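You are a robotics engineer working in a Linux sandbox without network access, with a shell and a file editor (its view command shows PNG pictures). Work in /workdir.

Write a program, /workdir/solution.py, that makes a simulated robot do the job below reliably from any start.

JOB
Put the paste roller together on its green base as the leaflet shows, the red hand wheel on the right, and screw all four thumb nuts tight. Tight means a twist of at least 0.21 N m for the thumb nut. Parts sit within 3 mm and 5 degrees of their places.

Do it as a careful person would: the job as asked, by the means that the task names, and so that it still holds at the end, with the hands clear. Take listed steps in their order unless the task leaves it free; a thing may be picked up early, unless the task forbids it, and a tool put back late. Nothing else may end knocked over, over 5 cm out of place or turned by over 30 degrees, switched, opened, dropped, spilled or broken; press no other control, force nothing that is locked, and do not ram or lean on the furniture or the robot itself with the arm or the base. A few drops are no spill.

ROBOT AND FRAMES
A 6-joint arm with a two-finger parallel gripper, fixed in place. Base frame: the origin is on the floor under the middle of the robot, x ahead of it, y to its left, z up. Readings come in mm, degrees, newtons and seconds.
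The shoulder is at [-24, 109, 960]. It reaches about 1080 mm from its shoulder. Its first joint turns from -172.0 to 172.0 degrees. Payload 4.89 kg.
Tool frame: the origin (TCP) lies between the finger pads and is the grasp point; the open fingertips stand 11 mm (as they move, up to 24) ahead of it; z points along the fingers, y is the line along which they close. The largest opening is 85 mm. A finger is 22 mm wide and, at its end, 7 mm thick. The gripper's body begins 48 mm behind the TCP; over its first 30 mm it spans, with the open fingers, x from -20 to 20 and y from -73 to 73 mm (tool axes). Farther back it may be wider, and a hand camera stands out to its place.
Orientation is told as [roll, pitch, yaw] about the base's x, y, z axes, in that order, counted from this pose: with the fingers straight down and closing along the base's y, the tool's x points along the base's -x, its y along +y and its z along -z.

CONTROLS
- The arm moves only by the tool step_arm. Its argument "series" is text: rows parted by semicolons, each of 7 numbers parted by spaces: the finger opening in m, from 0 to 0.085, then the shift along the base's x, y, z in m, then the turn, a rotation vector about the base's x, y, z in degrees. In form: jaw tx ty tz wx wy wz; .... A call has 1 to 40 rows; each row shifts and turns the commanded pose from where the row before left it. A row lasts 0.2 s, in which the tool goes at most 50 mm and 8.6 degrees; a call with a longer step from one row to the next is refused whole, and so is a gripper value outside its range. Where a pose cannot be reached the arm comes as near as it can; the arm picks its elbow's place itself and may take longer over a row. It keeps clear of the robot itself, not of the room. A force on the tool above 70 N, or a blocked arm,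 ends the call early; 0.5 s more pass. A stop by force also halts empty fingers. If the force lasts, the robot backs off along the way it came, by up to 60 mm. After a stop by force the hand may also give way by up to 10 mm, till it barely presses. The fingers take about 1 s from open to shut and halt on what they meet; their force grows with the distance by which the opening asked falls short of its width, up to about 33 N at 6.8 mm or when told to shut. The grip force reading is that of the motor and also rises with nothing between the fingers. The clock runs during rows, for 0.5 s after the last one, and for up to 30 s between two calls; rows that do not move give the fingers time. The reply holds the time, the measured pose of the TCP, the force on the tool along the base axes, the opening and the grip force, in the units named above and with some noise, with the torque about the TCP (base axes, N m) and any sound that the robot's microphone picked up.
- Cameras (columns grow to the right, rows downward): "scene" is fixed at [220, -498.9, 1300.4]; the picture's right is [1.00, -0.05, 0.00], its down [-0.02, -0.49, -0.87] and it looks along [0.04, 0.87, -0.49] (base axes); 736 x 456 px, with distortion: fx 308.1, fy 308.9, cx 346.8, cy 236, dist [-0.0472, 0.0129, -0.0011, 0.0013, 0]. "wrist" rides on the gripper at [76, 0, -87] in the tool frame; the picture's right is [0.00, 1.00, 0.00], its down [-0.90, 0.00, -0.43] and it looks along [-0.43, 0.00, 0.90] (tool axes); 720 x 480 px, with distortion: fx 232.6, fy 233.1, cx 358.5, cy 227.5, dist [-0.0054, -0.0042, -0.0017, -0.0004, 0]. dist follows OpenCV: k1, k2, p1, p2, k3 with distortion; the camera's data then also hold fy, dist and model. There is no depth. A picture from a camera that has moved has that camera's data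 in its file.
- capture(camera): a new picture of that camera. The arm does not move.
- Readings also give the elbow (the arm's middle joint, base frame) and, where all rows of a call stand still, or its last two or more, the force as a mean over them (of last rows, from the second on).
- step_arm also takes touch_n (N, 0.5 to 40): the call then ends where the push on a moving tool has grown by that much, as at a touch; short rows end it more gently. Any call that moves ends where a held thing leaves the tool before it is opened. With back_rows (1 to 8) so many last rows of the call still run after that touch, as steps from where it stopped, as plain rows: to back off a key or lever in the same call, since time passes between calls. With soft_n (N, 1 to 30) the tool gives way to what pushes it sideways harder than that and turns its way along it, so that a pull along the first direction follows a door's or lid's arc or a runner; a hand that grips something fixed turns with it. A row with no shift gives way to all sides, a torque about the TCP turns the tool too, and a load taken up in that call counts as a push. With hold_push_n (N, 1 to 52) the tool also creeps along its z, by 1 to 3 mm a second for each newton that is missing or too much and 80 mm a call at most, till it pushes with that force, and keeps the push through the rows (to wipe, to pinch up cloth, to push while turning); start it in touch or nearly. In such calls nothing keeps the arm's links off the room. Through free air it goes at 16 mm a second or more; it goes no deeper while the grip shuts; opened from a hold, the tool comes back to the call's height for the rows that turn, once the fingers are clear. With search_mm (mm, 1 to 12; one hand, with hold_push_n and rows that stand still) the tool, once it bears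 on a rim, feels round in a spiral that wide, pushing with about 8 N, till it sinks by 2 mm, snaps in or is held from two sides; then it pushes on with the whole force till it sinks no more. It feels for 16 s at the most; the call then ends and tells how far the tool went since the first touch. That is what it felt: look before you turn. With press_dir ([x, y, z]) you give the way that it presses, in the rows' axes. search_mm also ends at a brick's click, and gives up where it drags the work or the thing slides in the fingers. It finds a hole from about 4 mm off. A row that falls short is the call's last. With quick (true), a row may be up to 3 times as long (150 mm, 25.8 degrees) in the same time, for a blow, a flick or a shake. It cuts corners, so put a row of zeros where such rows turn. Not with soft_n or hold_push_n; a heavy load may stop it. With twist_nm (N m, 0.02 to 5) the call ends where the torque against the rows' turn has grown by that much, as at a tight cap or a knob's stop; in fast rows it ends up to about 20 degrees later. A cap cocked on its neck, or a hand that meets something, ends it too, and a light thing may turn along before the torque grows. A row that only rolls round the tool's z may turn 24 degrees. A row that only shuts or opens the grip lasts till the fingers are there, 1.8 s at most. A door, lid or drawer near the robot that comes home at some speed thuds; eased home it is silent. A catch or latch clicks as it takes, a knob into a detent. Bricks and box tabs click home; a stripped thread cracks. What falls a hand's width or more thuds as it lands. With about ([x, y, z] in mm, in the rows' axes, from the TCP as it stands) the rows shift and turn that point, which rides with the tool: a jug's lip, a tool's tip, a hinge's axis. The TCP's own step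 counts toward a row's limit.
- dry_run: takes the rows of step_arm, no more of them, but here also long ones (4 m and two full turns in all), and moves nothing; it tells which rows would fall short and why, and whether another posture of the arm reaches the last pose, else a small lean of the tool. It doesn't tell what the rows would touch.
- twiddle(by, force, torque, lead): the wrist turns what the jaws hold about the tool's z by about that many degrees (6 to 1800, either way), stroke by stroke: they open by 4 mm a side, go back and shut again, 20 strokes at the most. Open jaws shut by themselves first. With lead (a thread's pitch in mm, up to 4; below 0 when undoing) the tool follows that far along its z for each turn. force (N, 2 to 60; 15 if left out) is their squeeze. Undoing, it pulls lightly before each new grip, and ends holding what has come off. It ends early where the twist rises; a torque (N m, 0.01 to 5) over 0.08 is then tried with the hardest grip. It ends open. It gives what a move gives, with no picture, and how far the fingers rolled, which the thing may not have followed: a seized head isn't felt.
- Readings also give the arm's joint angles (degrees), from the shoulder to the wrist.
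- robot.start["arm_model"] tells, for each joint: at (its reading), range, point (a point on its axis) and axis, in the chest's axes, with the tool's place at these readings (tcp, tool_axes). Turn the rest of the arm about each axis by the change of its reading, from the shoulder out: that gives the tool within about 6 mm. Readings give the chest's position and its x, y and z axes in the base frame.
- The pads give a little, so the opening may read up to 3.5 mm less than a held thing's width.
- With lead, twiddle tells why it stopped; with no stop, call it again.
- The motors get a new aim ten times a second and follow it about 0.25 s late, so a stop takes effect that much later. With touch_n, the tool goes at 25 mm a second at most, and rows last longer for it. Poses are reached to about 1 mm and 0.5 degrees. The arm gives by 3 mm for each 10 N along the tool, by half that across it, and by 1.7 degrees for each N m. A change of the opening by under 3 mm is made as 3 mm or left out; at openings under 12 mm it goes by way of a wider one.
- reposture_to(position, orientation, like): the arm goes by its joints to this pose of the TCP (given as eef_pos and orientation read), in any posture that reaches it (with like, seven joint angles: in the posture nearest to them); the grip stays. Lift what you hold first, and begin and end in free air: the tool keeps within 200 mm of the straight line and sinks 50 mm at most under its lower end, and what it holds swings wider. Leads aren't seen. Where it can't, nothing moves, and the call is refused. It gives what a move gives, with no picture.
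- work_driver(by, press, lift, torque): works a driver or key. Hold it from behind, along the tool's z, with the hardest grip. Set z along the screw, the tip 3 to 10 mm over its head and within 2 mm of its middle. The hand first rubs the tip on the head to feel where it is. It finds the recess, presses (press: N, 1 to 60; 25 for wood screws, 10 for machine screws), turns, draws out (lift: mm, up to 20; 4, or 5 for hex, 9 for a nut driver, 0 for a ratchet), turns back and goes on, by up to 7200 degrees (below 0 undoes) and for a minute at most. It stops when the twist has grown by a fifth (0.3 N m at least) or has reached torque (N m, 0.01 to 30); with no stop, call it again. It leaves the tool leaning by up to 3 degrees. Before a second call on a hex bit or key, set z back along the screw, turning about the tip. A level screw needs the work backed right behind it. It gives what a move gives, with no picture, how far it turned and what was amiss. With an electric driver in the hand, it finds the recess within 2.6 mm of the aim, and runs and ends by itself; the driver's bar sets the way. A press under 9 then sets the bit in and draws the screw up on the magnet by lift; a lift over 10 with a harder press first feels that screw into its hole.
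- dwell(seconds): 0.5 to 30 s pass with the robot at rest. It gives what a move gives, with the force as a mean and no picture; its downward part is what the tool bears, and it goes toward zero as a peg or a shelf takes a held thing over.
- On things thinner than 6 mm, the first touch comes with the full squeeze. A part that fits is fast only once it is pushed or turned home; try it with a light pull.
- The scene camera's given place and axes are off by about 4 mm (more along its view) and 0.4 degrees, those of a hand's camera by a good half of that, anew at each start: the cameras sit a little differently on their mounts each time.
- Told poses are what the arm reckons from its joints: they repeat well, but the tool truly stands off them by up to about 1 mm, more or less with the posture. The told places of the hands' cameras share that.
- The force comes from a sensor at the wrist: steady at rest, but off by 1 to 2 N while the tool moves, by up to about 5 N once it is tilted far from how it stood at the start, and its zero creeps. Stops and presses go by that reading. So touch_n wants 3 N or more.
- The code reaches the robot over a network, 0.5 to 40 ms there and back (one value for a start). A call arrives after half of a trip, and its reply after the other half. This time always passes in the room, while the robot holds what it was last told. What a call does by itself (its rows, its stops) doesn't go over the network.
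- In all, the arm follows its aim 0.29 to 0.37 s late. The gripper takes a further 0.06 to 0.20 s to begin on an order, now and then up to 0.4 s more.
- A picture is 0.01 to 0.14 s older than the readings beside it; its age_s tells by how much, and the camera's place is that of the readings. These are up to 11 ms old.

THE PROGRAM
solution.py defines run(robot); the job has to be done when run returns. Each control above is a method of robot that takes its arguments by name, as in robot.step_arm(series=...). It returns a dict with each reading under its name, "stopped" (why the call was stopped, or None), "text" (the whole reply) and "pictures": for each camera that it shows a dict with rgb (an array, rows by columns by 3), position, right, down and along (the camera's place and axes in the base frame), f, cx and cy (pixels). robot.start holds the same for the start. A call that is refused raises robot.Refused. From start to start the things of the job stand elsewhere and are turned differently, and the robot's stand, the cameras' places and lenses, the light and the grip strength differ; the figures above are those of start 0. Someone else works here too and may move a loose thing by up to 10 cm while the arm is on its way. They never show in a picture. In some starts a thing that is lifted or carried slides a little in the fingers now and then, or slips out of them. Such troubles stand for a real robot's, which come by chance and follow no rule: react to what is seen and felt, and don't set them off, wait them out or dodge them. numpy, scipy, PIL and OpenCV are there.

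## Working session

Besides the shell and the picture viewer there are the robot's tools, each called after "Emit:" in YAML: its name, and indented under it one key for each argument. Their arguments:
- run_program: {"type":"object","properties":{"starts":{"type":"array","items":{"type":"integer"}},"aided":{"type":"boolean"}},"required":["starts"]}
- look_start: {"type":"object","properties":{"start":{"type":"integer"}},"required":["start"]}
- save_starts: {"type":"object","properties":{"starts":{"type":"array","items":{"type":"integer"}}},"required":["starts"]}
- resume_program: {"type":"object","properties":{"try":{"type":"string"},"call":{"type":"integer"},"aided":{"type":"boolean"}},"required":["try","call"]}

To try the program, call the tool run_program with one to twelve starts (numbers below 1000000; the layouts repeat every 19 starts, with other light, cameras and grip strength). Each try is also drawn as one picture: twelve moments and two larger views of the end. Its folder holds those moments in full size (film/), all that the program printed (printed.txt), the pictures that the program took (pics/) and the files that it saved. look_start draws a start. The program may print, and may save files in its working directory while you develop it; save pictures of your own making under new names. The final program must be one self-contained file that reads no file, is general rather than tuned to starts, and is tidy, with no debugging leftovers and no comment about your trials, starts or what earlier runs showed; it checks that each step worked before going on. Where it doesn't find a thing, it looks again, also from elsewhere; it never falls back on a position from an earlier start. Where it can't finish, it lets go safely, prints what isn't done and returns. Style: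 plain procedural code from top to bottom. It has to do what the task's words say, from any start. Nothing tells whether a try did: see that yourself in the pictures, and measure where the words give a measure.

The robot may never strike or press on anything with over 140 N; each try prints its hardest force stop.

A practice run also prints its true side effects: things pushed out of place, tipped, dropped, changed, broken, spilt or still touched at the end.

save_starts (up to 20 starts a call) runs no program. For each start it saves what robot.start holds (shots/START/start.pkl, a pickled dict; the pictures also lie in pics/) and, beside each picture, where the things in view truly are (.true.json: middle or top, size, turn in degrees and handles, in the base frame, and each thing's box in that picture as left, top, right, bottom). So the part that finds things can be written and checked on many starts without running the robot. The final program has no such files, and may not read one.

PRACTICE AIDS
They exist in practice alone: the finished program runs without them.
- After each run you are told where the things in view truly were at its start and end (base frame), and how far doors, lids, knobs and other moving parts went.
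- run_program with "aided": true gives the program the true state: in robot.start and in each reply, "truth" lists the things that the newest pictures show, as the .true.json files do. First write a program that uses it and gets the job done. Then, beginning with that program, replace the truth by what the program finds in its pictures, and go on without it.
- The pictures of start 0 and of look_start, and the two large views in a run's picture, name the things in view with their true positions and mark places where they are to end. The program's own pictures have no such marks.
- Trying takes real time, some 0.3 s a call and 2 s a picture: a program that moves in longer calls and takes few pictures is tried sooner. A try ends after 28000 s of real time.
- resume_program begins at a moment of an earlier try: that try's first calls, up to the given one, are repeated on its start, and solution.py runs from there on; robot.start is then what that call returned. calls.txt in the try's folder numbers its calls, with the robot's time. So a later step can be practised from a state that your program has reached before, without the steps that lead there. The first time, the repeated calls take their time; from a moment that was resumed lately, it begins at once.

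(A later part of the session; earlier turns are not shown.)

Emit:
run_program:
  starts: [58,59,60,61,62,63,64,65,66,67,68,69]

```text
start 58: the program ran to its end; ended at 1303 s after 572 calls; force stops 0; side effects: none; picture: runs/026_start58/film.png
truly, at the start (base frame, mm): paste roller base middle [926.0, 80.0, 804.0], turned -87.0 degrees; side cheek middle [950.0, -92.0, 781.0], turned -90.0 degrees; bearing block middle [804.0, -8.0, 753.0], turned 122.0 degrees; bridge middle [759.0, -112.0, 746.0], turned 170.0 degrees; side cheek middle [978.0, -188.0, 781.0], turned -86.0 degrees; bearing block middle [755.0, -24.0, 753.0], turned -76.0 degrees; bridge middle [832.0, -136.0, 746.0], turned 16.0 degrees; paste trough middle [767.0, 155.0, 754.0], turned -91.0 degrees; feed plate middle [776.0, -243.0, 753.0], turned 176.0 degrees; paste drum middle [827.0, 390.0, 772.0], turned -4.0 degrees; rubber roller middle [814.0, 315.0, 772.0], turned -4.0 degrees; scraper middle [810.0, 261.0, 762.0], turned -4.0 degrees; thumb nut middle [694.0, 187.0, 747.0], turned -167.0 degrees; thumb nut middle [754.0, 56.0, 747.0], turned -87.0 degrees; thumb nut middle [682.0, 61.0, 747.0], turned -107.0 degrees; thumb nut middle [691.0, -15.0, 747.0], turned -70.0 degrees
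truly, at the end (base frame, mm): paste roller base middle [926.0, 80.0, 804.0], turned -87.0 degrees; side cheek middle [933.0, 176.0, 797.0], turned -87.0 degrees; bearing block middle [933.0, 175.0, 810.0], turned 93.0 degrees; bridge middle [943.0, -14.0, 844.0], turned 93.0 degrees; side cheek middle [943.0, -14.0, 797.0], turned -87.0 degrees; bearing block middle [944.0, -13.0, 810.0], turned -87.0 degrees; bridge middle [933.0, 176.0, 844.0], turned 93.0 degrees; paste trough middle [938.0, 81.0, 770.0], turned 93.0 degrees; feed plate middle [887.0, 77.0, 798.0], turned -87.0 degrees; paste drum middle [939.0, 72.0, 792.0], turned -87.0 degrees; rubber roller middle [939.0, 81.0, 829.0], turned -87.0 degrees; scraper middle [964.0, 82.0, 797.0], turned -87.0 degrees; thumb nut middle [971.0, 178.0, 857.0], turned 166.0 degrees; thumb nut middle [895.0, 173.0, 857.0], turned -126.0 degrees; thumb nut middle [906.0, -16.0, 857.0], turned -130.0 degrees; thumb nut middle [982.0, -12.0, 857.0], turned -96.0 degrees
The trough has slipped out of the fingers.
The cheek has slipped out of the fingers.
The cheek has slipped out of the fingers.
The feed plate has slipped out of the fingers.
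The scraper has slipped out of the fingers.
The drum has slipped out of the fingers.
The block has slipped out of the fingers.
The block has slipped out of the fingers.
The roller has slipped out of the fingers.
The bridge has slipped out of the fingers.
The bridge has slipped out of the fingers.
The nut has slipped out of the fingers.
The nut has slipped out of the fingers.
The nut has slipped out of the fingers.
The nut has slipped out of the fingers.
The paste roller is together and its nuts are tight, at 0.41, 0.37, 0.39, 0.38 N m.

start 59: the program ran to its end; ended at 1050 s after 521 calls; force stops 0; side effects: none; picture: runs/026_start59/film.png
truly, at the start (base frame, mm): paste roller base middle [734.0, 167.0, 804.0], turned -86.0 degrees; side cheek middle [699.0, -56.0, 781.0], turned -174.0 degrees; bearing block middle [507.0, -120.0, 753.0], turned 16.0 degrees; bridge middle [562.0, -57.0, 746.0], turned -81.0 degrees; side cheek middle [799.0, -153.0, 781.0], turned 70.0 degrees; bearing block middle [476.0, 254.0, 753.0], turned 99.0 degrees; bridge middle [610.0, -143.0, 746.0], turned -96.0 degrees; paste trough middle [572.0, 176.0, 754.0], turned -93.0 degrees; feed plate middle [574.0, -250.0, 753.0], turned 13.0 degrees; paste drum middle [669.0, 470.0, 772.0], turned -4.0 degrees; rubber roller middle [655.0, 395.0, 772.0], turned -4.0 degrees; scraper middle [651.0, 341.0, 762.0], turned -4.0 degrees; thumb nut middle [537.0, 285.0, 747.0], turned -136.0 degrees; thumb nut middle [479.0, 178.0, 747.0], turned -170.0 degrees; thumb nut middle [495.0, 2.0, 747.0], turned -28.0 degrees; thumb nut middle [612.0, 27.0, 747.0], turned -177.0 degrees
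truly, at the end (base frame, mm): paste roller base middle [733.0, 167.0, 804.0], turned -86.0 degrees; side cheek middle [752.0, 73.0, 797.0], turned -86.0 degrees; bearing block middle [752.0, 73.0, 810.0], turned 94.0 degrees; bridge middle [753.0, 73.0, 844.0], turned -86.0 degrees; side cheek middle [739.0, 262.0, 797.0], turned 94.0 degrees; bearing block middle [739.0, 262.0, 810.0], turned 94.0 degrees; bridge middle [739.0, 262.0, 844.0], turned -86.0 degrees; paste trough middle [746.0, 168.0, 770.0], turned 94.0 degrees; feed plate middle [695.0, 164.0, 798.0], turned -86.0 degrees; paste drum middle [746.0, 159.0, 792.0], turned -86.0 degrees; rubber roller middle [745.0, 167.0, 829.0], turned -86.0 degrees; scraper middle [771.0, 170.0, 797.0], turned -86.0 degrees; thumb nut middle [777.0, 265.0, 857.0], turned -162.0 degrees; thumb nut middle [701.0, 260.0, 857.0], turned 167.0 degrees; thumb nut middle [714.0, 70.0, 857.0], turned -54.0 degrees; thumb nut middle [790.0, 76.0, 857.0], turned 165.0 degrees
The trough has slipped out of the fingers.
The cheek has slipped out of the fingers.
The cheek has slipped out of the fingers.
The feed plate has slipped out of the fingers.
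The scraper has slipped out of the fingers.
The drum has slipped out of the fingers.
The block has slipped out of the fingers.
The block has slipped out of the fingers.
The roller has slipped out of the fingers.
The bridge has slipped out of the fingers.
The bridge has slipped out of the fingers.
The nut has slipped out of the fingers.
The nut has slipped out of the fingers.
The nut has slipped out of the fingers.
The nut has slipped out of the fingers.
The paste roller is together and its nuts are tight, at 0.31, 0.37, 0.35, 0.39 N m.

start 60: the program ran to its end; ended at 935 s after 481 calls; force stops 0; side effects: none; picture: runs/026_start60/film.png
truly, at the start (base frame, mm): paste roller base middle [784.0, 141.0, 804.0], turned -91.0 degrees; side cheek middle [726.0, -253.0, 781.0], turned 82.0 degrees; bearing block middle [726.0, -45.0, 753.0], turned -84.0 degrees; bridge middle [637.0, -35.0, 746.0], turned 121.0 degrees; side cheek middle [876.0, -117.0, 781.0], turned -91.0 degrees; bearing block middle [804.0, -33.0, 753.0], turned 57.0 degrees; bridge middle [580.0, -101.0, 746.0], turned -90.0 degrees; paste trough middle [629.0, 194.0, 754.0], turned -104.0 degrees; feed plate middle [724.0, -177.0, 753.0], turned -1.0 degrees; paste drum middle [675.0, 442.0, 772.0], turned 11.0 degrees; rubber roller middle [681.0, 366.0, 772.0], turned 11.0 degrees; scraper middle [691.0, 313.0, 762.0], turned 11.0 degrees; thumb nut middle [535.0, 280.0, 747.0], turned -121.0 degrees; thumb nut middle [538.0, 196.0, 747.0], turned 105.0 degrees; thumb nut middle [543.0, 137.0, 747.0], turned -62.0 degrees; thumb nut middle [575.0, 54.0, 747.0], turned -73.0 degrees
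truly, at the end (base frame, mm): paste roller base middle [784.0, 141.0, 804.0], turned -91.0 degrees; side cheek middle [796.0, 46.0, 797.0], turned 89.0 degrees; bearing block middle [797.0, 236.0, 810.0], turned -91.0 degrees; bridge middle [796.0, 46.0, 844.0], turned 90.0 degrees; side cheek middle [797.0, 236.0, 797.0], turned -91.0 degrees; bearing block middle [796.0, 45.0, 810.0], turned 90.0 degrees; bridge middle [798.0, 235.0, 844.0], turned -91.0 degrees; paste trough middle [797.0, 141.0, 770.0], turned -91.0 degrees; feed plate middle [746.0, 141.0, 798.0], turned -91.0 degrees; paste drum middle [797.0, 133.0, 792.0], turned -91.0 degrees; rubber roller middle [796.0, 141.0, 829.0], turned 89.0 degrees; scraper middle [823.0, 141.0, 797.0], turned 89.0 degrees; thumb nut middle [759.0, 236.0, 857.0], turned -128.0 degrees; thumb nut middle [835.0, 235.0, 857.0], turned 84.0 degrees; thumb nut middle [757.0, 46.0, 857.0], turned -57.0 degrees; thumb nut middle [833.0, 45.0, 857.0], turned -96.0 degrees
The trough has slipped out of the fingers.
The cheek has slipped out of the fingers.
The cheek has slipped out of the fingers.
The feed plate has slipped out of the fingers.
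The scraper has slipped out of the fingers.
The drum has slipped out of the fingers.
The block has slipped out of the fingers.
The block has slipped out of the fingers.
The roller has slipped out of the fingers.
The bridge has slipped out of the fingers.
The bridge has slipped out of the fingers.
The nut has slipped out of the fingers.
The nut has slipped out of the fingers.
The nut has slipped out of the fingers.
The nut has slipped out of the fingers.
The paste roller is together and its nuts are tight, at 0.40, 0.36, 0.29, 0.40 N m.

start 61: the program ran to its end; ended at 1044 s after 525 calls; force stops 0; side effects: none; picture: runs/026_start61/film.png
truly, at the start (base frame, mm): paste roller base middle [812.0, 164.0, 804.0], turned -93.0 degrees; side cheek middle [833.0, -34.0, 781.0], turned -74.0 degrees; bearing block middle [631.0, 90.0, 753.0], turned -167.0 degrees; bridge middle [692.0, -57.0, 746.0], turned -90.0 degrees; side cheek middle [724.0, -104.0, 781.0], turned -101.0 degrees; bearing block middle [615.0, -110.0, 753.0], turned 42.0 degrees; bridge middle [716.0, -164.0, 746.0], turned 105.0 degrees; paste trough middle [669.0, 210.0, 754.0], turned -85.0 degrees; feed plate middle [930.0, -214.0, 753.0], turned -3.0 degrees; paste drum middle [692.0, 457.0, 772.0], turned 0.0 degrees; rubber roller middle [684.0, 381.0, 772.0], turned 0.0 degrees; scraper middle [684.0, 327.0, 762.0], turned 0.0 degrees; thumb nut middle [596.0, 232.0, 747.0], turned -78.0 degrees; thumb nut middle [586.0, 166.0, 747.0], turned -87.0 degrees; thumb nut middle [649.0, -13.0, 747.0], turned -173.0 degrees; thumb nut middle [600.0, 31.0, 747.0], turned 163.0 degrees
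truly, at the end (base frame, mm): paste roller base middle [812.0, 164.0, 804.0], turned -93.0 degrees; side cheek middle [819.0, 69.0, 797.0], turned -93.0 degrees; bearing block middle [819.0, 69.0, 810.0], turned -93.0 degrees; bridge middle [831.0, 258.0, 844.0], turned -93.0 degrees; side cheek middle [831.0, 258.0, 797.0], turned -94.0 degrees; bearing block middle [832.0, 258.0, 810.0], turned 86.0 degrees; bridge middle [820.0, 69.0, 844.0], turned 87.0 degrees; paste trough middle [825.0, 164.0, 770.0], turned 86.0 degrees; feed plate middle [775.0, 167.0, 798.0], turned -94.0 degrees; paste drum middle [825.0, 155.0, 792.0], turned -93.0 degrees; rubber roller middle [826.0, 164.0, 829.0], turned 86.0 degrees; scraper middle [852.0, 161.0, 797.0], turned 86.0 degrees; thumb nut middle [857.0, 66.0, 857.0], turned -98.0 degrees; thumb nut middle [793.0, 261.0, 857.0], turned -93.0 degrees; thumb nut middle [781.0, 71.0, 857.0], turned -163.0 degrees; thumb nut middle [869.0, 256.0, 857.0], turned 145.0 degrees
The trough has slipped out of the fingers.
The cheek has slipped out of the fingers.
The cheek has slipped out of the fingers.
The feed plate has slipped out of the fingers.
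The scraper has slipped out of the fingers.
The drum has slipped out of the fingers.
The block has slipped out of the fingers.
The block has slipped out of the fingers.
The block has slipped out of the fingers.
The block has slipped out of the fingers.
The roller has slipped out of the fingers.
The bridge has slipped out of the fingers.
The bridge has slipped out of the fingers.
The nut has slipped out of the fingers.
The nut has slipped out of the fingers.
The nut has slipped out of the fingers.
The nut has slipped out of the fingers.
The paste roller is together and its nuts are tight, at 0.29, 0.39, 0.36, 0.35 N m.

start 62: the program ran to its end; ended at 1021 s after 510 calls; force stops 0; side effects: none; picture: runs/026_start62/film.png
truly, at the start (base frame, mm): paste roller base middle [727.0, 126.0, 804.0], turned -88.0 degrees; side cheek middle [750.0, -42.0, 781.0], turned -90.0 degrees; bearing block middle [505.0, -71.0, 753.0], turned -131.0 degrees; bridge middle [620.0, -67.0, 746.0], turned 83.0 degrees; side cheek middle [833.0, -122.0, 781.0], turned -89.0 degrees; bearing block middle [576.0, -7.0, 753.0], turned -141.0 degrees; bridge middle [850.0, -194.0, 746.0], turned 84.0 degrees; paste trough middle [586.0, 210.0, 754.0], turned -95.0 degrees; feed plate middle [654.0, -187.0, 753.0], turned -5.0 degrees; paste drum middle [716.0, 452.0, 772.0], turned -10.0 degrees; rubber roller middle [694.0, 378.0, 772.0], turned -10.0 degrees; scraper middle [532.0, 400.0, 752.0], turned 85.0 degrees; thumb nut middle [495.0, 255.0, 747.0], turned -64.0 degrees; thumb nut middle [487.0, 143.0, 747.0], turned 75.0 degrees; thumb nut middle [557.0, 90.0, 747.0], turned 83.0 degrees; thumb nut middle [503.0, -16.0, 747.0], turned 116.0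 degrees
truly, at the end (base frame, mm): paste roller base middle [727.0, 126.0, 804.0], turned -88.0 degrees; side cheek middle [737.0, 221.0, 797.0], turned -89.0 degrees; bearing block middle [737.0, 221.0, 810.0], turned -89.0 degrees; bridge middle [742.0, 31.0, 844.0], turned 91.0 degrees; side cheek middle [742.0, 31.0, 797.0], turned -88.0 degrees; bearing block middle [742.0, 31.0, 810.0], turned -88.0 degrees; bridge middle [737.0, 220.0, 844.0], turned 92.0 degrees; paste trough middle [740.0, 125.0, 770.0], turned 92.0 degrees; feed plate middle [689.0, 124.0, 798.0], turned -88.0 degrees; paste drum middle [739.0, 117.0, 792.0], turned -89.0 degrees; rubber roller middle [739.0, 126.0, 829.0], turned -89.0 degrees; scraper middle [766.0, 126.0, 797.0], turned -89.0 degrees; thumb nut middle [775.0, 222.0, 857.0], turned -123.0 degrees; thumb nut middle [780.0, 32.0, 857.0], turned 52.0 degrees; thumb nut middle [699.0, 220.0, 857.0], turned 50.0 degrees; thumb nut middle [704.0, 30.0, 857.0], turned 85.0 degrees
The trough has slipped out of the fingers.
The cheek has slipped out of the fingers.
The cheek has slipped out of the fingers.
The feed plate has slipped out of the fingers.
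The scraper has slipped out of the fingers.
The drum has slipped out of the fingers.
The block has slipped out of the fingers.
The block has slipped out of the fingers.
The roller has slipped out of the fingers.
The bridge has slipped out of the fingers.
The bridge has slipped out of the fingers.
The nut has slipped out of the fingers.
The nut has slipped out of the fingers.
The nut has slipped out of the fingers.
The nut has slipped out of the fingers.
The paste roller is together and its nuts are tight, at 0.30, 0.36, 0.35, 0.40 N m.

start 63: the program ran to its end; ended at 1540 s after 692 calls; force stops 0; side effects: none; picture: runs/026_start63/film.png
truly, at the start (base frame, mm): paste roller base middle [929.0, 64.0, 804.0], turned -94.0 degrees; side cheek middle [964.0, -143.0, 781.0], turned -91.0 degrees; bearing block middle [692.0, -60.0, 753.0], turned 176.0 degrees; bridge middle [782.0, -44.0, 746.0], turned 14.0 degrees; side cheek middle [946.0, -219.0, 781.0], turned -94.0 degrees; bearing block middle [659.0, 153.0, 753.0], turned -178.0 degrees; bridge middle [807.0, -194.0, 746.0], turned -55.0 degrees; paste trough middle [778.0, 104.0, 754.0], turned -88.0 degrees; feed plate middle [794.0, -330.0, 753.0], turned 20.0 degrees; paste drum middle [856.0, 365.0, 772.0], turned -3.0 degrees; rubber roller middle [845.0, 289.0, 772.0], turned -3.0 degrees; scraper middle [842.0, 236.0, 762.0], turned -3.0 degrees; thumb nut middle [711.0, 165.0, 747.0], turned 42.0 degrees; thumb nut middle [714.0, 101.0, 747.0], turned -86.0 degrees; thumb nut middle [707.0, 44.0, 747.0], turned -82.0 degrees; thumb nut middle [712.0, -126.0, 747.0], turned -88.0 degrees
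truly, at the end (base frame, mm): paste roller base middle [928.0, 64.0, 804.0], turned -94.0 degrees; side cheek middle [947.0, 158.0, 797.0], turned -94.0 degrees; bearing block middle [947.0, 158.0, 810.0], turned 86.0 degrees; bridge middle [934.0, -31.0, 844.0], turned 86.0 degrees; side cheek middle [934.0, -31.0, 797.0], turned -94.0 degrees; bearing block middle [934.0, -32.0, 810.0], turned -94.0 degrees; bridge middle [947.0, 157.0, 844.0], turned -94.0 degrees; paste trough middle [941.0, 63.0, 770.0], turned 86.0 degrees; feed plate middle [890.0, 67.0, 798.0], turned -94.0 degrees; paste drum middle [940.0, 55.0, 792.0], turned -94.0 degrees; rubber roller middle [940.0, 64.0, 829.0], turned 86.0 degrees; scraper middle [966.0, 62.0, 797.0], turned 86.0 degrees; thumb nut middle [897.0, -29.0, 857.0], turned 50.0 degrees; thumb nut middle [910.0, 161.0, 857.0], turned -98.0 degrees; thumb nut middle [985.0, 155.0, 857.0], turned -105.0 degrees; thumb nut middle [972.0, -34.0, 857.0], turned 10.0 degrees
The trough has slipped out of the fingers.
The cheek has slipped out of the fingers.
The cheek has slipped out of the fingers.
The feed plate has slipped out of the fingers.
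The scraper has slipped out of the fingers.
The drum has slipped out of the fingers.
The block has slipped out of the fingers.
The block has slipped out of the fingers.
The roller has slipped out of the fingers.
The bridge has slipped out of the fingers.
The bridge has slipped out of the fingers.
The bridge has slipped out of the fingers.
The bridge has slipped out of the fingers.
The bridge has slipped out of the fingers.
The nut has slipped out of the fingers.
The nut has slipped out of the fingers.
The nut has slipped out of the fingers.
The nut has slipped out of the fingers.
The nut has slipped out of the fingers.
The nut has slipped out of the fingers.
The paste roller is together and its nuts are tight, at 0.36, 0.39, 0.34, 0.39 N m.

start 64: the program ran to its end; ended at 998 s after 492 calls; force stops 0; side effects: none; picture: runs/026_start64/film.png
truly, at the start (base frame, mm): paste roller base middle [831.0, 28.0, 804.0], turned -96.0 degrees; side cheek middle [865.0, -132.0, 781.0], turned -89.0 degrees; bearing block middle [831.0, 257.0, 753.0], turned 117.0 degrees; bridge middle [745.0, -193.0, 746.0], turned 158.0 degrees; side cheek middle [856.0, -210.0, 781.0], turned -73.0 degrees; bearing block middle [676.0, -18.0, 753.0], turned -73.0 degrees; bridge middle [626.0, -184.0, 746.0], turned -63.0 degrees; paste trough middle [684.0, 121.0, 754.0], turned -96.0 degrees; feed plate middle [760.0, -304.0, 753.0], turned 8.0 degrees; paste drum middle [687.0, 355.0, 772.0], turned 4.0 degrees; rubber roller middle [684.0, 279.0, 772.0], turned 4.0 degrees; scraper middle [687.0, 225.0, 762.0], turned 4.0 degrees; thumb nut middle [605.0, 165.0, 747.0], turned -123.0 degrees; thumb nut middle [588.0, 108.0, 747.0], turned 64.0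 degrees; thumb nut middle [604.0, -111.0, 747.0], turned -17.0 degrees; thumb nut middle [657.0, -83.0, 747.0], turned -96.0 degrees
truly, at the end (base frame, mm): paste roller base middle [831.0, 28.0, 804.0], turned -96.0 degrees; side cheek middle [834.0, -68.0, 797.0], turned -96.0 degrees; bearing block middle [834.0, -68.0, 810.0], turned 84.0 degrees; bridge middle [834.0, -67.0, 844.0], turned 84.0 degrees; side cheek middle [853.0, 121.0, 797.0], turned -96.0 degrees; bearing block middle [853.0, 121.0, 810.0], turned -96.0 degrees; bridge middle [853.0, 121.0, 844.0], turned -96.0 degrees; paste trough middle [844.0, 27.0, 770.0], turned -96.0 degrees; feed plate middle [793.0, 32.0, 798.0], turned -96.0 degrees; paste drum middle [843.0, 18.0, 792.0], turned -96.0 degrees; rubber roller middle [844.0, 27.0, 829.0], turned 84.0 degrees; scraper middle [870.0, 24.0, 797.0], turned 84.0 degrees; thumb nut middle [891.0, 117.0, 857.0], turned -141.0 degrees; thumb nut middle [872.0, -72.0, 857.0], turned 40.0 degrees; thumb nut middle [815.0, 125.0, 857.0], turned -36.0 degrees; thumb nut middle [796.0, -64.0, 857.0], turned -103.0 degrees
The trough has slipped out of the fingers.
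The cheek has slipped out of the fingers.
The cheek has slipped out of the fingers.
The feed plate has slipped out of the fingers.
The scraper has slipped out of the fingers.
The drum has slipped out of the fingers.
The block has slipped out of the fingers.
The block has slipped out of the fingers.
The roller has slipped out of the fingers.
The bridge has slipped out of the fingers.
The bridge has slipped out of the fingers.
The nut has slipped out of the fingers.
The nut has slipped out of the fingers.
The nut has slipped out of the fingers.
The nut has slipped out of the fingers.
The paste roller is together and its nuts are tight, at 0.39, 0.37, 0.39, 0.39 N m.

start 65: the program ran to its end; ended at 1033 s after 509 calls; force stops 0; side effects: none; picture: runs/026_start65/film.png
truly, at the start (base frame, mm): paste roller base middle [878.0, 117.0, 804.0], turned -96.0 degrees; side cheek middle [899.0, -53.0, 781.0], turned -91.0 degrees; bearing block middle [644.0, 287.0, 753.0], turned 85.0 degrees; bridge middle [748.0, -84.0, 746.0], turned -78.0 degrees; side cheek middle [989.0, -152.0, 781.0], turned -45.0 degrees; bearing block middle [664.0, -8.0, 753.0], turned -105.0 degrees; bridge middle [833.0, -133.0, 746.0], turned -90.0 degrees; paste trough middle [727.0, 188.0, 754.0], turned -94.0 degrees; feed plate middle [778.0, -241.0, 753.0], turned -161.0 degrees; paste drum middle [859.0, 439.0, 772.0], turned -4.0 degrees; rubber roller middle [845.0, 364.0, 772.0], turned -4.0 degrees; scraper middle [841.0, 310.0, 762.0], turned -4.0 degrees; thumb nut middle [676.0, 346.0, 747.0], turned -170.0 degrees; thumb nut middle [650.0, 181.0, 747.0], turned 11.0 degrees; thumb nut middle [711.0, -26.0, 747.0], turned 95.0 degrees;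 thumb nut middle [643.0, 95.0, 747.0], turned -154.0 degrees
truly, at the end (base frame, mm): paste roller base middle [878.0, 117.0, 804.0], turned -96.0 degrees; side cheek middle [900.0, 210.0, 797.0], turned -96.0 degrees; bearing block middle [900.0, 210.0, 810.0], turned 84.0 degrees; bridge middle [880.0, 21.0, 844.0], turned -95.0 degrees; side cheek middle [880.0, 21.0, 797.0], turned -96.0 degrees; bearing block middle [880.0, 20.0, 810.0], turned -96.0 degrees; bridge middle [901.0, 210.0, 844.0], turned -95.0 degrees; paste trough middle [890.0, 115.0, 770.0], turned -96.0 degrees; feed plate middle [839.0, 120.0, 798.0], turned -96.0 degrees; paste drum middle [890.0, 108.0, 792.0], turned -96.0 degrees; rubber roller middle [890.0, 116.0, 829.0], turned 84.0 degrees; scraper middle [916.0, 112.0, 797.0], turned 84.0 degrees; thumb nut middle [862.0, 214.0, 857.0], turned -172.0 degrees; thumb nut middle [918.0, 17.0, 857.0], turned 4.0 degrees; thumb nut middle [938.0, 206.0, 857.0], turned 79.0 degrees; thumb nut middle [842.0, 25.0, 857.0], turned -179.0 degrees
The trough has slipped out of the fingers.
The cheek has slipped out of the fingers.
The cheek has slipped out of the fingers.
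The feed plate has slipped out of the fingers.
The scraper has slipped out of the fingers.
The drum has slipped out of the fingers.
The block has slipped out of the fingers.
The block has slipped out of the fingers.
The roller has slipped out of the fingers.
The bridge has slipped out of the fingers.
The bridge has slipped out of the fingers.
The nut has slipped out of the fingers.
The nut has slipped out of the fingers.
The nut has slipped out of the fingers.
The nut has slipped out of the fingers.
The paste roller is together and its nuts are tight, at 0.38, 0.40, 0.39, 0.36 N m.

start 66: the program ran to its end; ended at 1037 s after 527 calls; force stops 0; side effects: none; picture: runs/026_start66/film.png
truly, at the start (base frame, mm): paste roller base middle [830.0, 54.0, 804.0], turned -87.0 degrees; side cheek middle [887.0, -169.0, 781.0], turned -153.0 degrees; bearing block middle [646.0, -75.0, 753.0], turned -145.0 degrees; bridge middle [644.0, -215.0, 746.0], turned 3.0 degrees; side cheek middle [561.0, -156.0, 781.0], turned -1.0 degrees; bearing block middle [566.0, 270.0, 753.0], turned 76.0 degrees; bridge middle [789.0, -164.0, 746.0], turned -24.0 degrees; paste trough middle [675.0, 94.0, 754.0], turned -95.0 degrees; feed plate middle [795.0, -281.0, 753.0], turned 2.0 degrees; paste drum middle [789.0, 356.0, 772.0], turned 9.0 degrees; rubber roller middle [792.0, 280.0, 772.0], turned 9.0 degrees; scraper middle [801.0, 227.0, 762.0], turned 9.0 degrees; thumb nut middle [647.0, 236.0, 747.0], turned -85.0 degrees; thumb nut middle [576.0, 152.0, 747.0], turned -39.0 degrees; thumb nut middle [699.0, -14.0, 747.0], turned 167.0 degrees; thumb nut middle [557.0, 41.0, 747.0], turned 19.0 degrees
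truly, at the end (base frame, mm): paste roller base middle [830.0, 54.0, 804.0], turned -87.0 degrees; side cheek middle [838.0, 150.0, 797.0], turned -87.0 degrees; bearing block middle [846.0, -40.0, 810.0], turned -87.0 degrees; bridge middle [846.0, -40.0, 844.0], turned 92.0 degrees; side cheek middle [846.0, -40.0, 797.0], turned -87.0 degrees; bearing block middle [838.0, 150.0, 810.0], turned 93.0 degrees; bridge middle [838.0, 150.0, 844.0], turned -87.0 degrees; paste trough middle [842.0, 55.0, 770.0], turned 92.0 degrees; feed plate middle [791.0, 53.0, 798.0], turned -87.0 degrees; paste drum middle [842.0, 47.0, 792.0], turned -87.0 degrees; rubber roller middle [842.0, 55.0, 829.0], turned -87.0 degrees; scraper middle [868.0, 57.0, 797.0], turned -87.0 degrees; thumb nut middle [808.0, -42.0, 857.0], turned -132.0 degrees; thumb nut middle [884.0, -38.0, 857.0], turned -98.0 degrees; thumb nut middle [876.0, 151.0, 857.0], turned 112.0 degrees; thumb nut middle [800.0, 148.0, 857.0], turned -13.0 degrees
The trough has slipped out of the fingers.
The cheek has slipped out of the fingers.
The cheek has slipped out of the fingers.
The feed plate has slipped out of the fingers.
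The scraper has slipped out of the fingers.
The drum has slipped out of the fingers.
The block has slipped out of the fingers.
The block has slipped out of the fingers.
The roller has slipped out of the fingers.
The bridge has slipped out of the fingers.
The bridge has slipped out of the fingers.
The nut has slipped out of the fingers.
The nut has slipped out of the fingers.
The nut has slipped out of the fingers.
The nut has slipped out of the fingers.
The paste roller is together and its nuts are tight, at 0.36, 0.35, 0.34, 0.29 N m.

start 67: the program ran to its end; ended at 1260 s after 602 calls; force stops 0; side effects: none; picture: runs/026_start67/film.png
truly, at the start (base frame, mm): paste roller base middle [786.0, 65.0, 804.0], turned -88.0 degrees; side cheek middle [858.0, -282.0, 781.0], turned 95.0 degrees; bearing block middle [837.0, -177.0, 753.0], turned -17.0 degrees; bridge middle [724.0, -109.0, 746.0], turned -92.0 degrees; side cheek middle [619.0, -18.0, 781.0], turned -84.0 degrees; bearing block middle [866.0, -115.0, 753.0], turned -78.0 degrees; bridge middle [663.0, -212.0, 746.0], turned -83.0 degrees; paste trough middle [645.0, 107.0, 754.0], turned -80.0 degrees; feed plate middle [637.0, -302.0, 753.0], turned 13.0 degrees; paste drum middle [775.0, 361.0, 772.0], turned -8.0 degrees; rubber roller middle [755.0, 287.0, 772.0], turned -8.0 degrees; scraper middle [576.0, 294.0, 752.0], turned 77.0 degrees; thumb nut middle [544.0, 125.0, 747.0], turned 25.0 degrees; thumb nut middle [564.0, 54.0, 747.0], turned -31.0 degrees; thumb nut middle [613.0, -161.0, 747.0], turned -165.0 degrees; thumb nut middle [530.0, -4.0, 747.0], turned 102.0 degrees
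truly, at the end (base frame, mm): paste roller base middle [786.0, 65.0, 804.0], turned -88.0 degrees; side cheek middle [803.0, -29.0, 797.0], turned 92.0 degrees; bearing block middle [803.0, -29.0, 810.0], turned -87.0 degrees; bridge middle [803.0, -29.0, 844.0], turned 92.0 degrees; side cheek middle [796.0, 160.0, 797.0], turned -88.0 degrees; bearing block middle [796.0, 160.0, 810.0], turned -88.0 degrees; bridge middle [796.0, 160.0, 844.0], turned -88.0 degrees; paste trough middle [799.0, 66.0, 770.0], turned -88.0 degrees; feed plate middle [748.0, 64.0, 798.0], turned -88.0 degrees; paste drum middle [800.0, 57.0, 792.0], turned -88.0 degrees; rubber roller middle [800.0, 65.0, 829.0], turned -88.0 degrees; scraper middle [825.0, 67.0, 797.0], turned -88.0 degrees; thumb nut middle [757.0, 159.0, 857.0], turned -18.0 degrees; thumb nut middle [840.0, -28.0, 857.0], turned -61.0 degrees; thumb nut middle [833.0, 162.0, 857.0], turned 161.0 degrees; thumb nut middle [764.0, -31.0, 857.0], turned 52.0 degrees
The trough has slipped out of the fingers.
The cheek has slipped out of the fingers.
The cheek has slipped out of the fingers.
The feed plate has slipped out of the fingers.
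The scraper has slipped out of the fingers.
The drum has slipped out of the fingers.
The block has slipped out of the fingers.
The block has slipped out of the fingers.
The roller has slipped out of the fingers.
The bridge has slipped out of the fingers.
The bridge has slipped out of the fingers.
The bridge has slipped out of the fingers.
The bridge has slipped out of the fingers.
The bridge has slipped out of the fingers.
The nut has slipped out of the fingers.
The nut has slipped out of the fingers.
The nut has slipped out of the fingers.
The nut has slipped out of the fingers.
The nut has slipped out of the fingers.
The paste roller is together and its nuts are tight, at 0.33, 0.36, 0.40, 0.32 N m.

start 68: the program ran to its end; ended at 1380 s after 625 calls; force stops 0; side effects: none; picture: runs/026_start68/film.png
truly, at the start (base frame, mm): paste roller base middle [933.0, 47.0, 804.0], turned -85.0 degrees; side cheek middle [955.0, -134.0, 781.0], turned -73.0 degrees; bearing block middle [832.0, -219.0, 753.0], turned -8.0 degrees; bridge middle [747.0, -68.0, 746.0], turned -84.0 degrees; side cheek middle [921.0, -207.0, 781.0], turned -100.0 degrees; bearing block middle [701.0, 56.0, 753.0], turned -46.0 degrees; bridge middle [786.0, -132.0, 746.0], turned -113.0 degrees; paste trough middle [771.0, 72.0, 754.0], turned -95.0 degrees; feed plate middle [972.0, -339.0, 753.0], turned -4.0 degrees; paste drum middle [906.0, 353.0, 772.0], turned -10.0 degrees; rubber roller middle [884.0, 279.0, 772.0], turned -10.0 degrees; scraper middle [874.0, 227.0, 762.0], turned -10.0 degrees; thumb nut middle [703.0, 200.0, 747.0], turned 93.0 degrees; thumb nut middle [698.0, 137.0, 747.0], turned 169.0 degrees; thumb nut middle [687.0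, 0.0, 747.0], turned -17.0 degrees; thumb nut middle [695.0, -177.0, 747.0], turned 9.0 degrees
truly, at the end (base frame, mm): paste roller base middle [932.0, 47.0, 804.0], turned -85.0 degrees; side cheek middle [953.0, -47.0, 797.0], turned -85.0 degrees; bearing block middle [953.0, -47.0, 810.0], turned -85.0 degrees; bridge middle [952.0, -47.0, 844.0], turned -85.0 degrees; side cheek middle [938.0, 143.0, 797.0], turned -85.0 degrees; bearing block middle [938.0, 143.0, 810.0], turned -85.0 degrees; bridge middle [937.0, 142.0, 844.0], turned -85.0 degrees; paste trough middle [946.0, 48.0, 770.0], turned 95.0 degrees; feed plate middle [894.0, 44.0, 798.0], turned -85.0 degrees; paste drum middle [946.0, 39.0, 792.0], turned -85.0 degrees; rubber roller middle [946.0, 48.0, 829.0], turned -85.0 degrees; scraper middle [971.0, 50.0, 797.0], turned -85.0 degrees; thumb nut middle [975.0, 146.0, 857.0], turned 50.0 degrees; thumb nut middle [915.0, -50.0, 857.0], turned 118.0 degrees; thumb nut middle [899.0, 139.0, 857.0], turned -60.0 degrees; thumb nut middle [991.0, -44.0, 857.0], turned -18.0 degrees
The trough has slipped out of the fingers.
The cheek has slipped out of the fingers.
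The cheek has slipped out of the fingers.
The feed plate has slipped out of the fingers.
The scraper has slipped out of the fingers.
The drum has slipped out of the fingers.
The block has slipped out of the fingers.
The block has slipped out of the fingers.
The roller has slipped out of the fingers.
The bridge has slipped out of the fingers.
The bridge has slipped out of the fingers.
The nut has slipped out of the fingers.
The nut has slipped out of the fingers.
The nut has slipped out of the fingers.
The nut has slipped out of the fingers.
The paste roller is together and its nuts are tight, at 0.37, 0.35, 0.32, 0.41 N m.

start 69: the program ran to its end; ended at 1000 s after 498 calls; force stops 0; side effects: none; picture: runs/026_start69/film.png
truly, at the start (base frame, mm): paste roller base middle [764.0, 242.0, 804.0], turned -95.0 degrees; side cheek middle [806.0, 45.0, 781.0], turned -101.0 degrees; bearing block middle [644.0, 39.0, 753.0], turned -11.0 degrees; bridge middle [707.0, -4.0, 746.0], turned 17.0 degrees; side cheek middle [846.0, -79.0, 781.0], turned 32.0 degrees; bearing block middle [635.0, 177.0, 753.0], turned 150.0 degrees; bridge middle [581.0, 29.0, 746.0], turned 6.0 degrees; paste trough middle [626.0, 296.0, 754.0], turned -95.0 degrees; feed plate middle [651.0, -134.0, 753.0], turned -161.0 degrees; paste drum middle [656.0, 575.0, 772.0], turned 3.0 degrees; rubber roller middle [652.0, 499.0, 772.0], turned 3.0 degrees; scraper middle [654.0, 445.0, 762.0], turned 3.0 degrees; thumb nut middle [550.0, 391.0, 747.0], turned -26.0 degrees; thumb nut middle [540.0, 266.0, 747.0], turned -89.0 degrees; thumb nut middle [556.0, 218.0, 747.0], turned -87.0 degrees; thumb nut middle [596.0, 113.0, 747.0], turned 93.0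 degrees
truly, at the end (base frame, mm): paste roller base middle [764.0, 242.0, 804.0], turned -95.0 degrees; side cheek middle [785.0, 335.0, 797.0], turned -95.0 degrees; bearing block middle [769.0, 146.0, 810.0], turned -95.0 degrees; bridge middle [784.0, 336.0, 844.0], turned 85.0 degrees; side cheek middle [770.0, 146.0, 797.0], turned 85.0 degrees; bearing block middle [785.0, 335.0, 810.0], turned 86.0 degrees; bridge middle [770.0, 146.0, 844.0], turned 85.0 degrees; paste trough middle [777.0, 241.0, 770.0], turned -95.0 degrees; feed plate middle [727.0, 244.0, 798.0], turned -95.0 degrees; paste drum middle [777.0, 232.0, 792.0], turned -95.0 degrees; rubber roller middle [777.0, 241.0, 829.0], turned 85.0 degrees; scraper middle [803.0, 238.0, 797.0], turned 85.0 degrees; thumb nut middle [822.0, 332.0, 857.0], turned -30.0 degrees; thumb nut middle [807.0, 143.0, 857.0], turned -108.0 degrees; thumb nut middle [731.0, 149.0, 857.0], turned -67.0 degrees; thumb nut middle [746.0, 338.0, 857.0], turned 83.0 degrees
The trough has slipped out of the fingers.
The cheek has slipped out of the fingers.
The cheek has slipped out of the fingers.
The feed plate has slipped out of the fingers.
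The scraper has slipped out of the fingers.
The drum has slipped out of the fingers.
The block has slipped out of the fingers.
The block has slipped out of the fingers.
The roller has slipped out of the fingers.
The bridge has slipped out of the fingers.
The bridge has slipped out of the fingers.
The nut has slipped out of the fingers.
The nut has slipped out of the fingers.
The nut has slipped out of the fingers.
The nut has slipped out of the fingers.
The paste roller is together and its nuts are tight, at 0.39, 0.37, 0.43, 0.37 N m.
```

```bash
cd /workdir && ls && ls src && grep -n "def let_go" -A25 src/g_work.py && grep -n "def note" -A30 src/*.py
```

```text
__pycache__
dev
final_v1.py
pics
runs
shots
solution.py
src
src_old1
src_old2
src_old3
start0
v
a_geom.py
b_see.py
c_find.py
d_move.py
e_survey.py
f_pick.py
g_work.py
85:def let_go(spare):
86-    move(jaw=S['held width'] + spare, still=2)
87-    S['held'] = None
88-    renew_aim()
89-
90-
91-def seat_part(goal, entry):
92-    """Carries the held part round the assembly to its seat, lowers it and lets go. False if it doesn't get there."""
93-    thing, base = S['held'], S['base']['pose']
94-    (x, y, _), side = apply(inv(base), thing['pose'][:3, 3]), apply(inv(base), goal[:3, 3])[0] / 95
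95-    hover = raised(goal @ inv(S['in hand']), entry + 12)
96-    in_front = pose(*(apply(base, [150 * side, -140, 0]) - goal[:3, 3])[:2]) @ hover
97-    direct = x * side > 130 or (abs(x) < 130 and y > -140)
98-    if not travel(*[in_front] * (not direct), hover):
99-        return False
100-    for gain in (0.1, 0.02):
101-        view = look()
102-        see_held(view, gain)
103-        shift = see_assembly(view)
104-        if shift is None:
105-            break
106-        H, points = shift @ goal @ inv(S['in hand']), hand_points(S['width'] + 7)
107-        clear = next((dz for dz in range(entry) if room(apply(raised(H, dz), points), besides(thing)) > 1.2), 0)
108-        move(raised(H, entry + 4), pace=5, still=2)
109-        if S['held'] and lower(raised(H, clear + 2 * (clear > 0)), 2.5 if entry < 10 else 7):
110-            let_go(7)
src/d_move.py:39:def note(reply):
src/d_move.py-40-    """Takes over the readings, and with them whether the part is still held."""
src/d_move.py-41-    S['reply'], S['width'] = reply, reply['grip_width']
src/d_move.py-42-    S['hand'] = pose(*reply['eef_pos'], *reply['orientation'][::-1])
src/d_move.py-43-    if S['held']:
src/d_move.py-44-        S['held']['pose'] = S['hand'] @ S['in hand']
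src/d_move.py-45-        if abs(S['width'] - S['held width']) > 4:
src/d_move.py-46-            print('The', S['held']['kind'], 'has slipped out of the fingers.')
src/d_move.py-47-            S['held'] = None
src/d_move.py-48-
src/d_move.py-49-
src/d_move.py-50-def move(*path, jaw=None, pace=40.0, still=0, **guard):
src/d_move.py-51-    """Takes the hand through poses, `pace` mm a row, then rests `still` rows. False if it was stopped on the way."""
src/d_move.py-52-    S['jaw'] = S['jaw'] if jaw is None else float(np.clip(jaw, 0, 85))
src/d_move.py-53-    aims, rows, spin = [S['aim']], [], 22 if guard.get('quick') else min(7, pace / 2)
src/d_move.py-54-    for goal in path:
src/d_move.py-55-        a, b = unfold(aims[-1]), unfold(goal)
src/d_move.py-56-        count = int(np.ceil(max(np.linalg.norm(b[:3] - a[:3]) / pace, np.linalg.norm(b[3:] - a[3:]) / spin) - 0.01))
src/d_move.py-57-        aims += [fold(q) for q in np.linspace(a, b, count + 1)[1:]]
src/d_move.py-58-    for aim in aims[1:] + aims[-1:] * still:
src/d_move.py-59-        shift, turn = np.round(aim[:3, 3] - S['aim'][:3, 3], 1), np.round(rotvec(aim @ inv(S['aim'])), 2)
src/d_move.py-60-        S['aim'] = turned(pose(*shift) @ S['aim'], turn)  # the robot takes shifts in whole tenths of a millimetre
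src/d_move.py-61-        rows.append(' '.join('%.4f' % value for value in (S['jaw'] / 1000, *shift / 1000, *turn)))
src/d_move.py-62-    for first in range(0, len(rows), 40):
src/d_move.py-63-        note(S['robot'].step_arm(series='; '.join(rows[first:first + 40]), **guard))
src/d_move.py-64-        if S['reply']['stopped']:
src/d_move.py-65-            S['aim'] = S['hand']
src/d_move.py-66-            return False
src/d_move.py-67-    return True
src/d_move.py-68-
src/d_move.py-69-
```

```bash
cd /workdir && cat dev/final.sh && wc -l solution.py && diff solution.py final_v1.py && echo same; grep -n "S\['held'\]" solution.py
```

```text
#!/bin/bash
# the finished program: no log/mark lines, no wrapper
cd /workdir; cat src/*.py | grep -vE '^\s*(log|mark)\(' | sed "s/in STEPS\[S\['done'\]:\]:$/in STEPS:/" > solution.py; python -m py_compile solution.py && wc -l solution.py
1303 solution.py
same
622:    if S['held']:
623:        S['held']['pose'] = S['hand'] @ S['in hand']
625:            print('The', S['held']['kind'], 'has slipped out of the fingers.')
626:            S['held'] = None
696:    if S['held']:
697:        points = np.vstack([hand_points(S['jaw']), apply(S['in hand'], SHAPES[S['held']['kind']]['points'])])
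700:    floor = np.maximum(skyline(besides(S['held']) + S['lost']) + (12 if S['held'] else 30),
701:                       S['table'] + (CARRY_HEIGHT if S['held'] else TRAVEL_HEIGHT))
720:    pace, held = (20 if S['held'] else 40), S['held']
722:    if not move(*plumb(S['aim'], across[0][2, 3]), pace=pace) or S['held'] is not held:
726:    return move(*path, jaw=jaw, pace=pace, still=3) and S['held'] is held
896:    return min((strain(thing['pose'] @ G, points, besides(thing, S['held'])) + (width + 12 - jaw) / 2, jaw)
1011:    kind, others, points = S['held']['kind'], besides(S['held']), hand_points(S['width'] + 12)
1024:            again = choose_turn({**S['held'], 'pose': righted(kind, P)})['cost']
1058:            S['held'], S['held width'] = thing, S['width']
1071:    same = best_fit(S['held'], [before], [view], (0.1, 0.2, 0.1, 0.1, 0.1, 0.2), between)[1]
1072:    T, share, _ = best_fit(S['held'], starts, [view], IN_HAND, between)
1075:        S['held']['pose'] = S['hand'] @ S['in hand']
1090:        if not S['held'] or short < (tolerance if stuck else 2.5):
1091:            return bool(S['held'])
1095:            if not S['held'] or S['hand'][2, 3] > before - 3:
1103:    S['held'] = None
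1109:    thing, base = S['held'], S['base']['pose']
1125:        if S['held'] and lower(raised(H, clear + 2 * (clear > 0)), 2.5 if entry < 10 else 7):
1129:        if S['held']:
1131:        if not S['held']:
1145:    if S['held']:
1203:            if S['held']:
1296:    if S['held']:
1297:        set_down(resting(S['held']['kind'], pose()))
```

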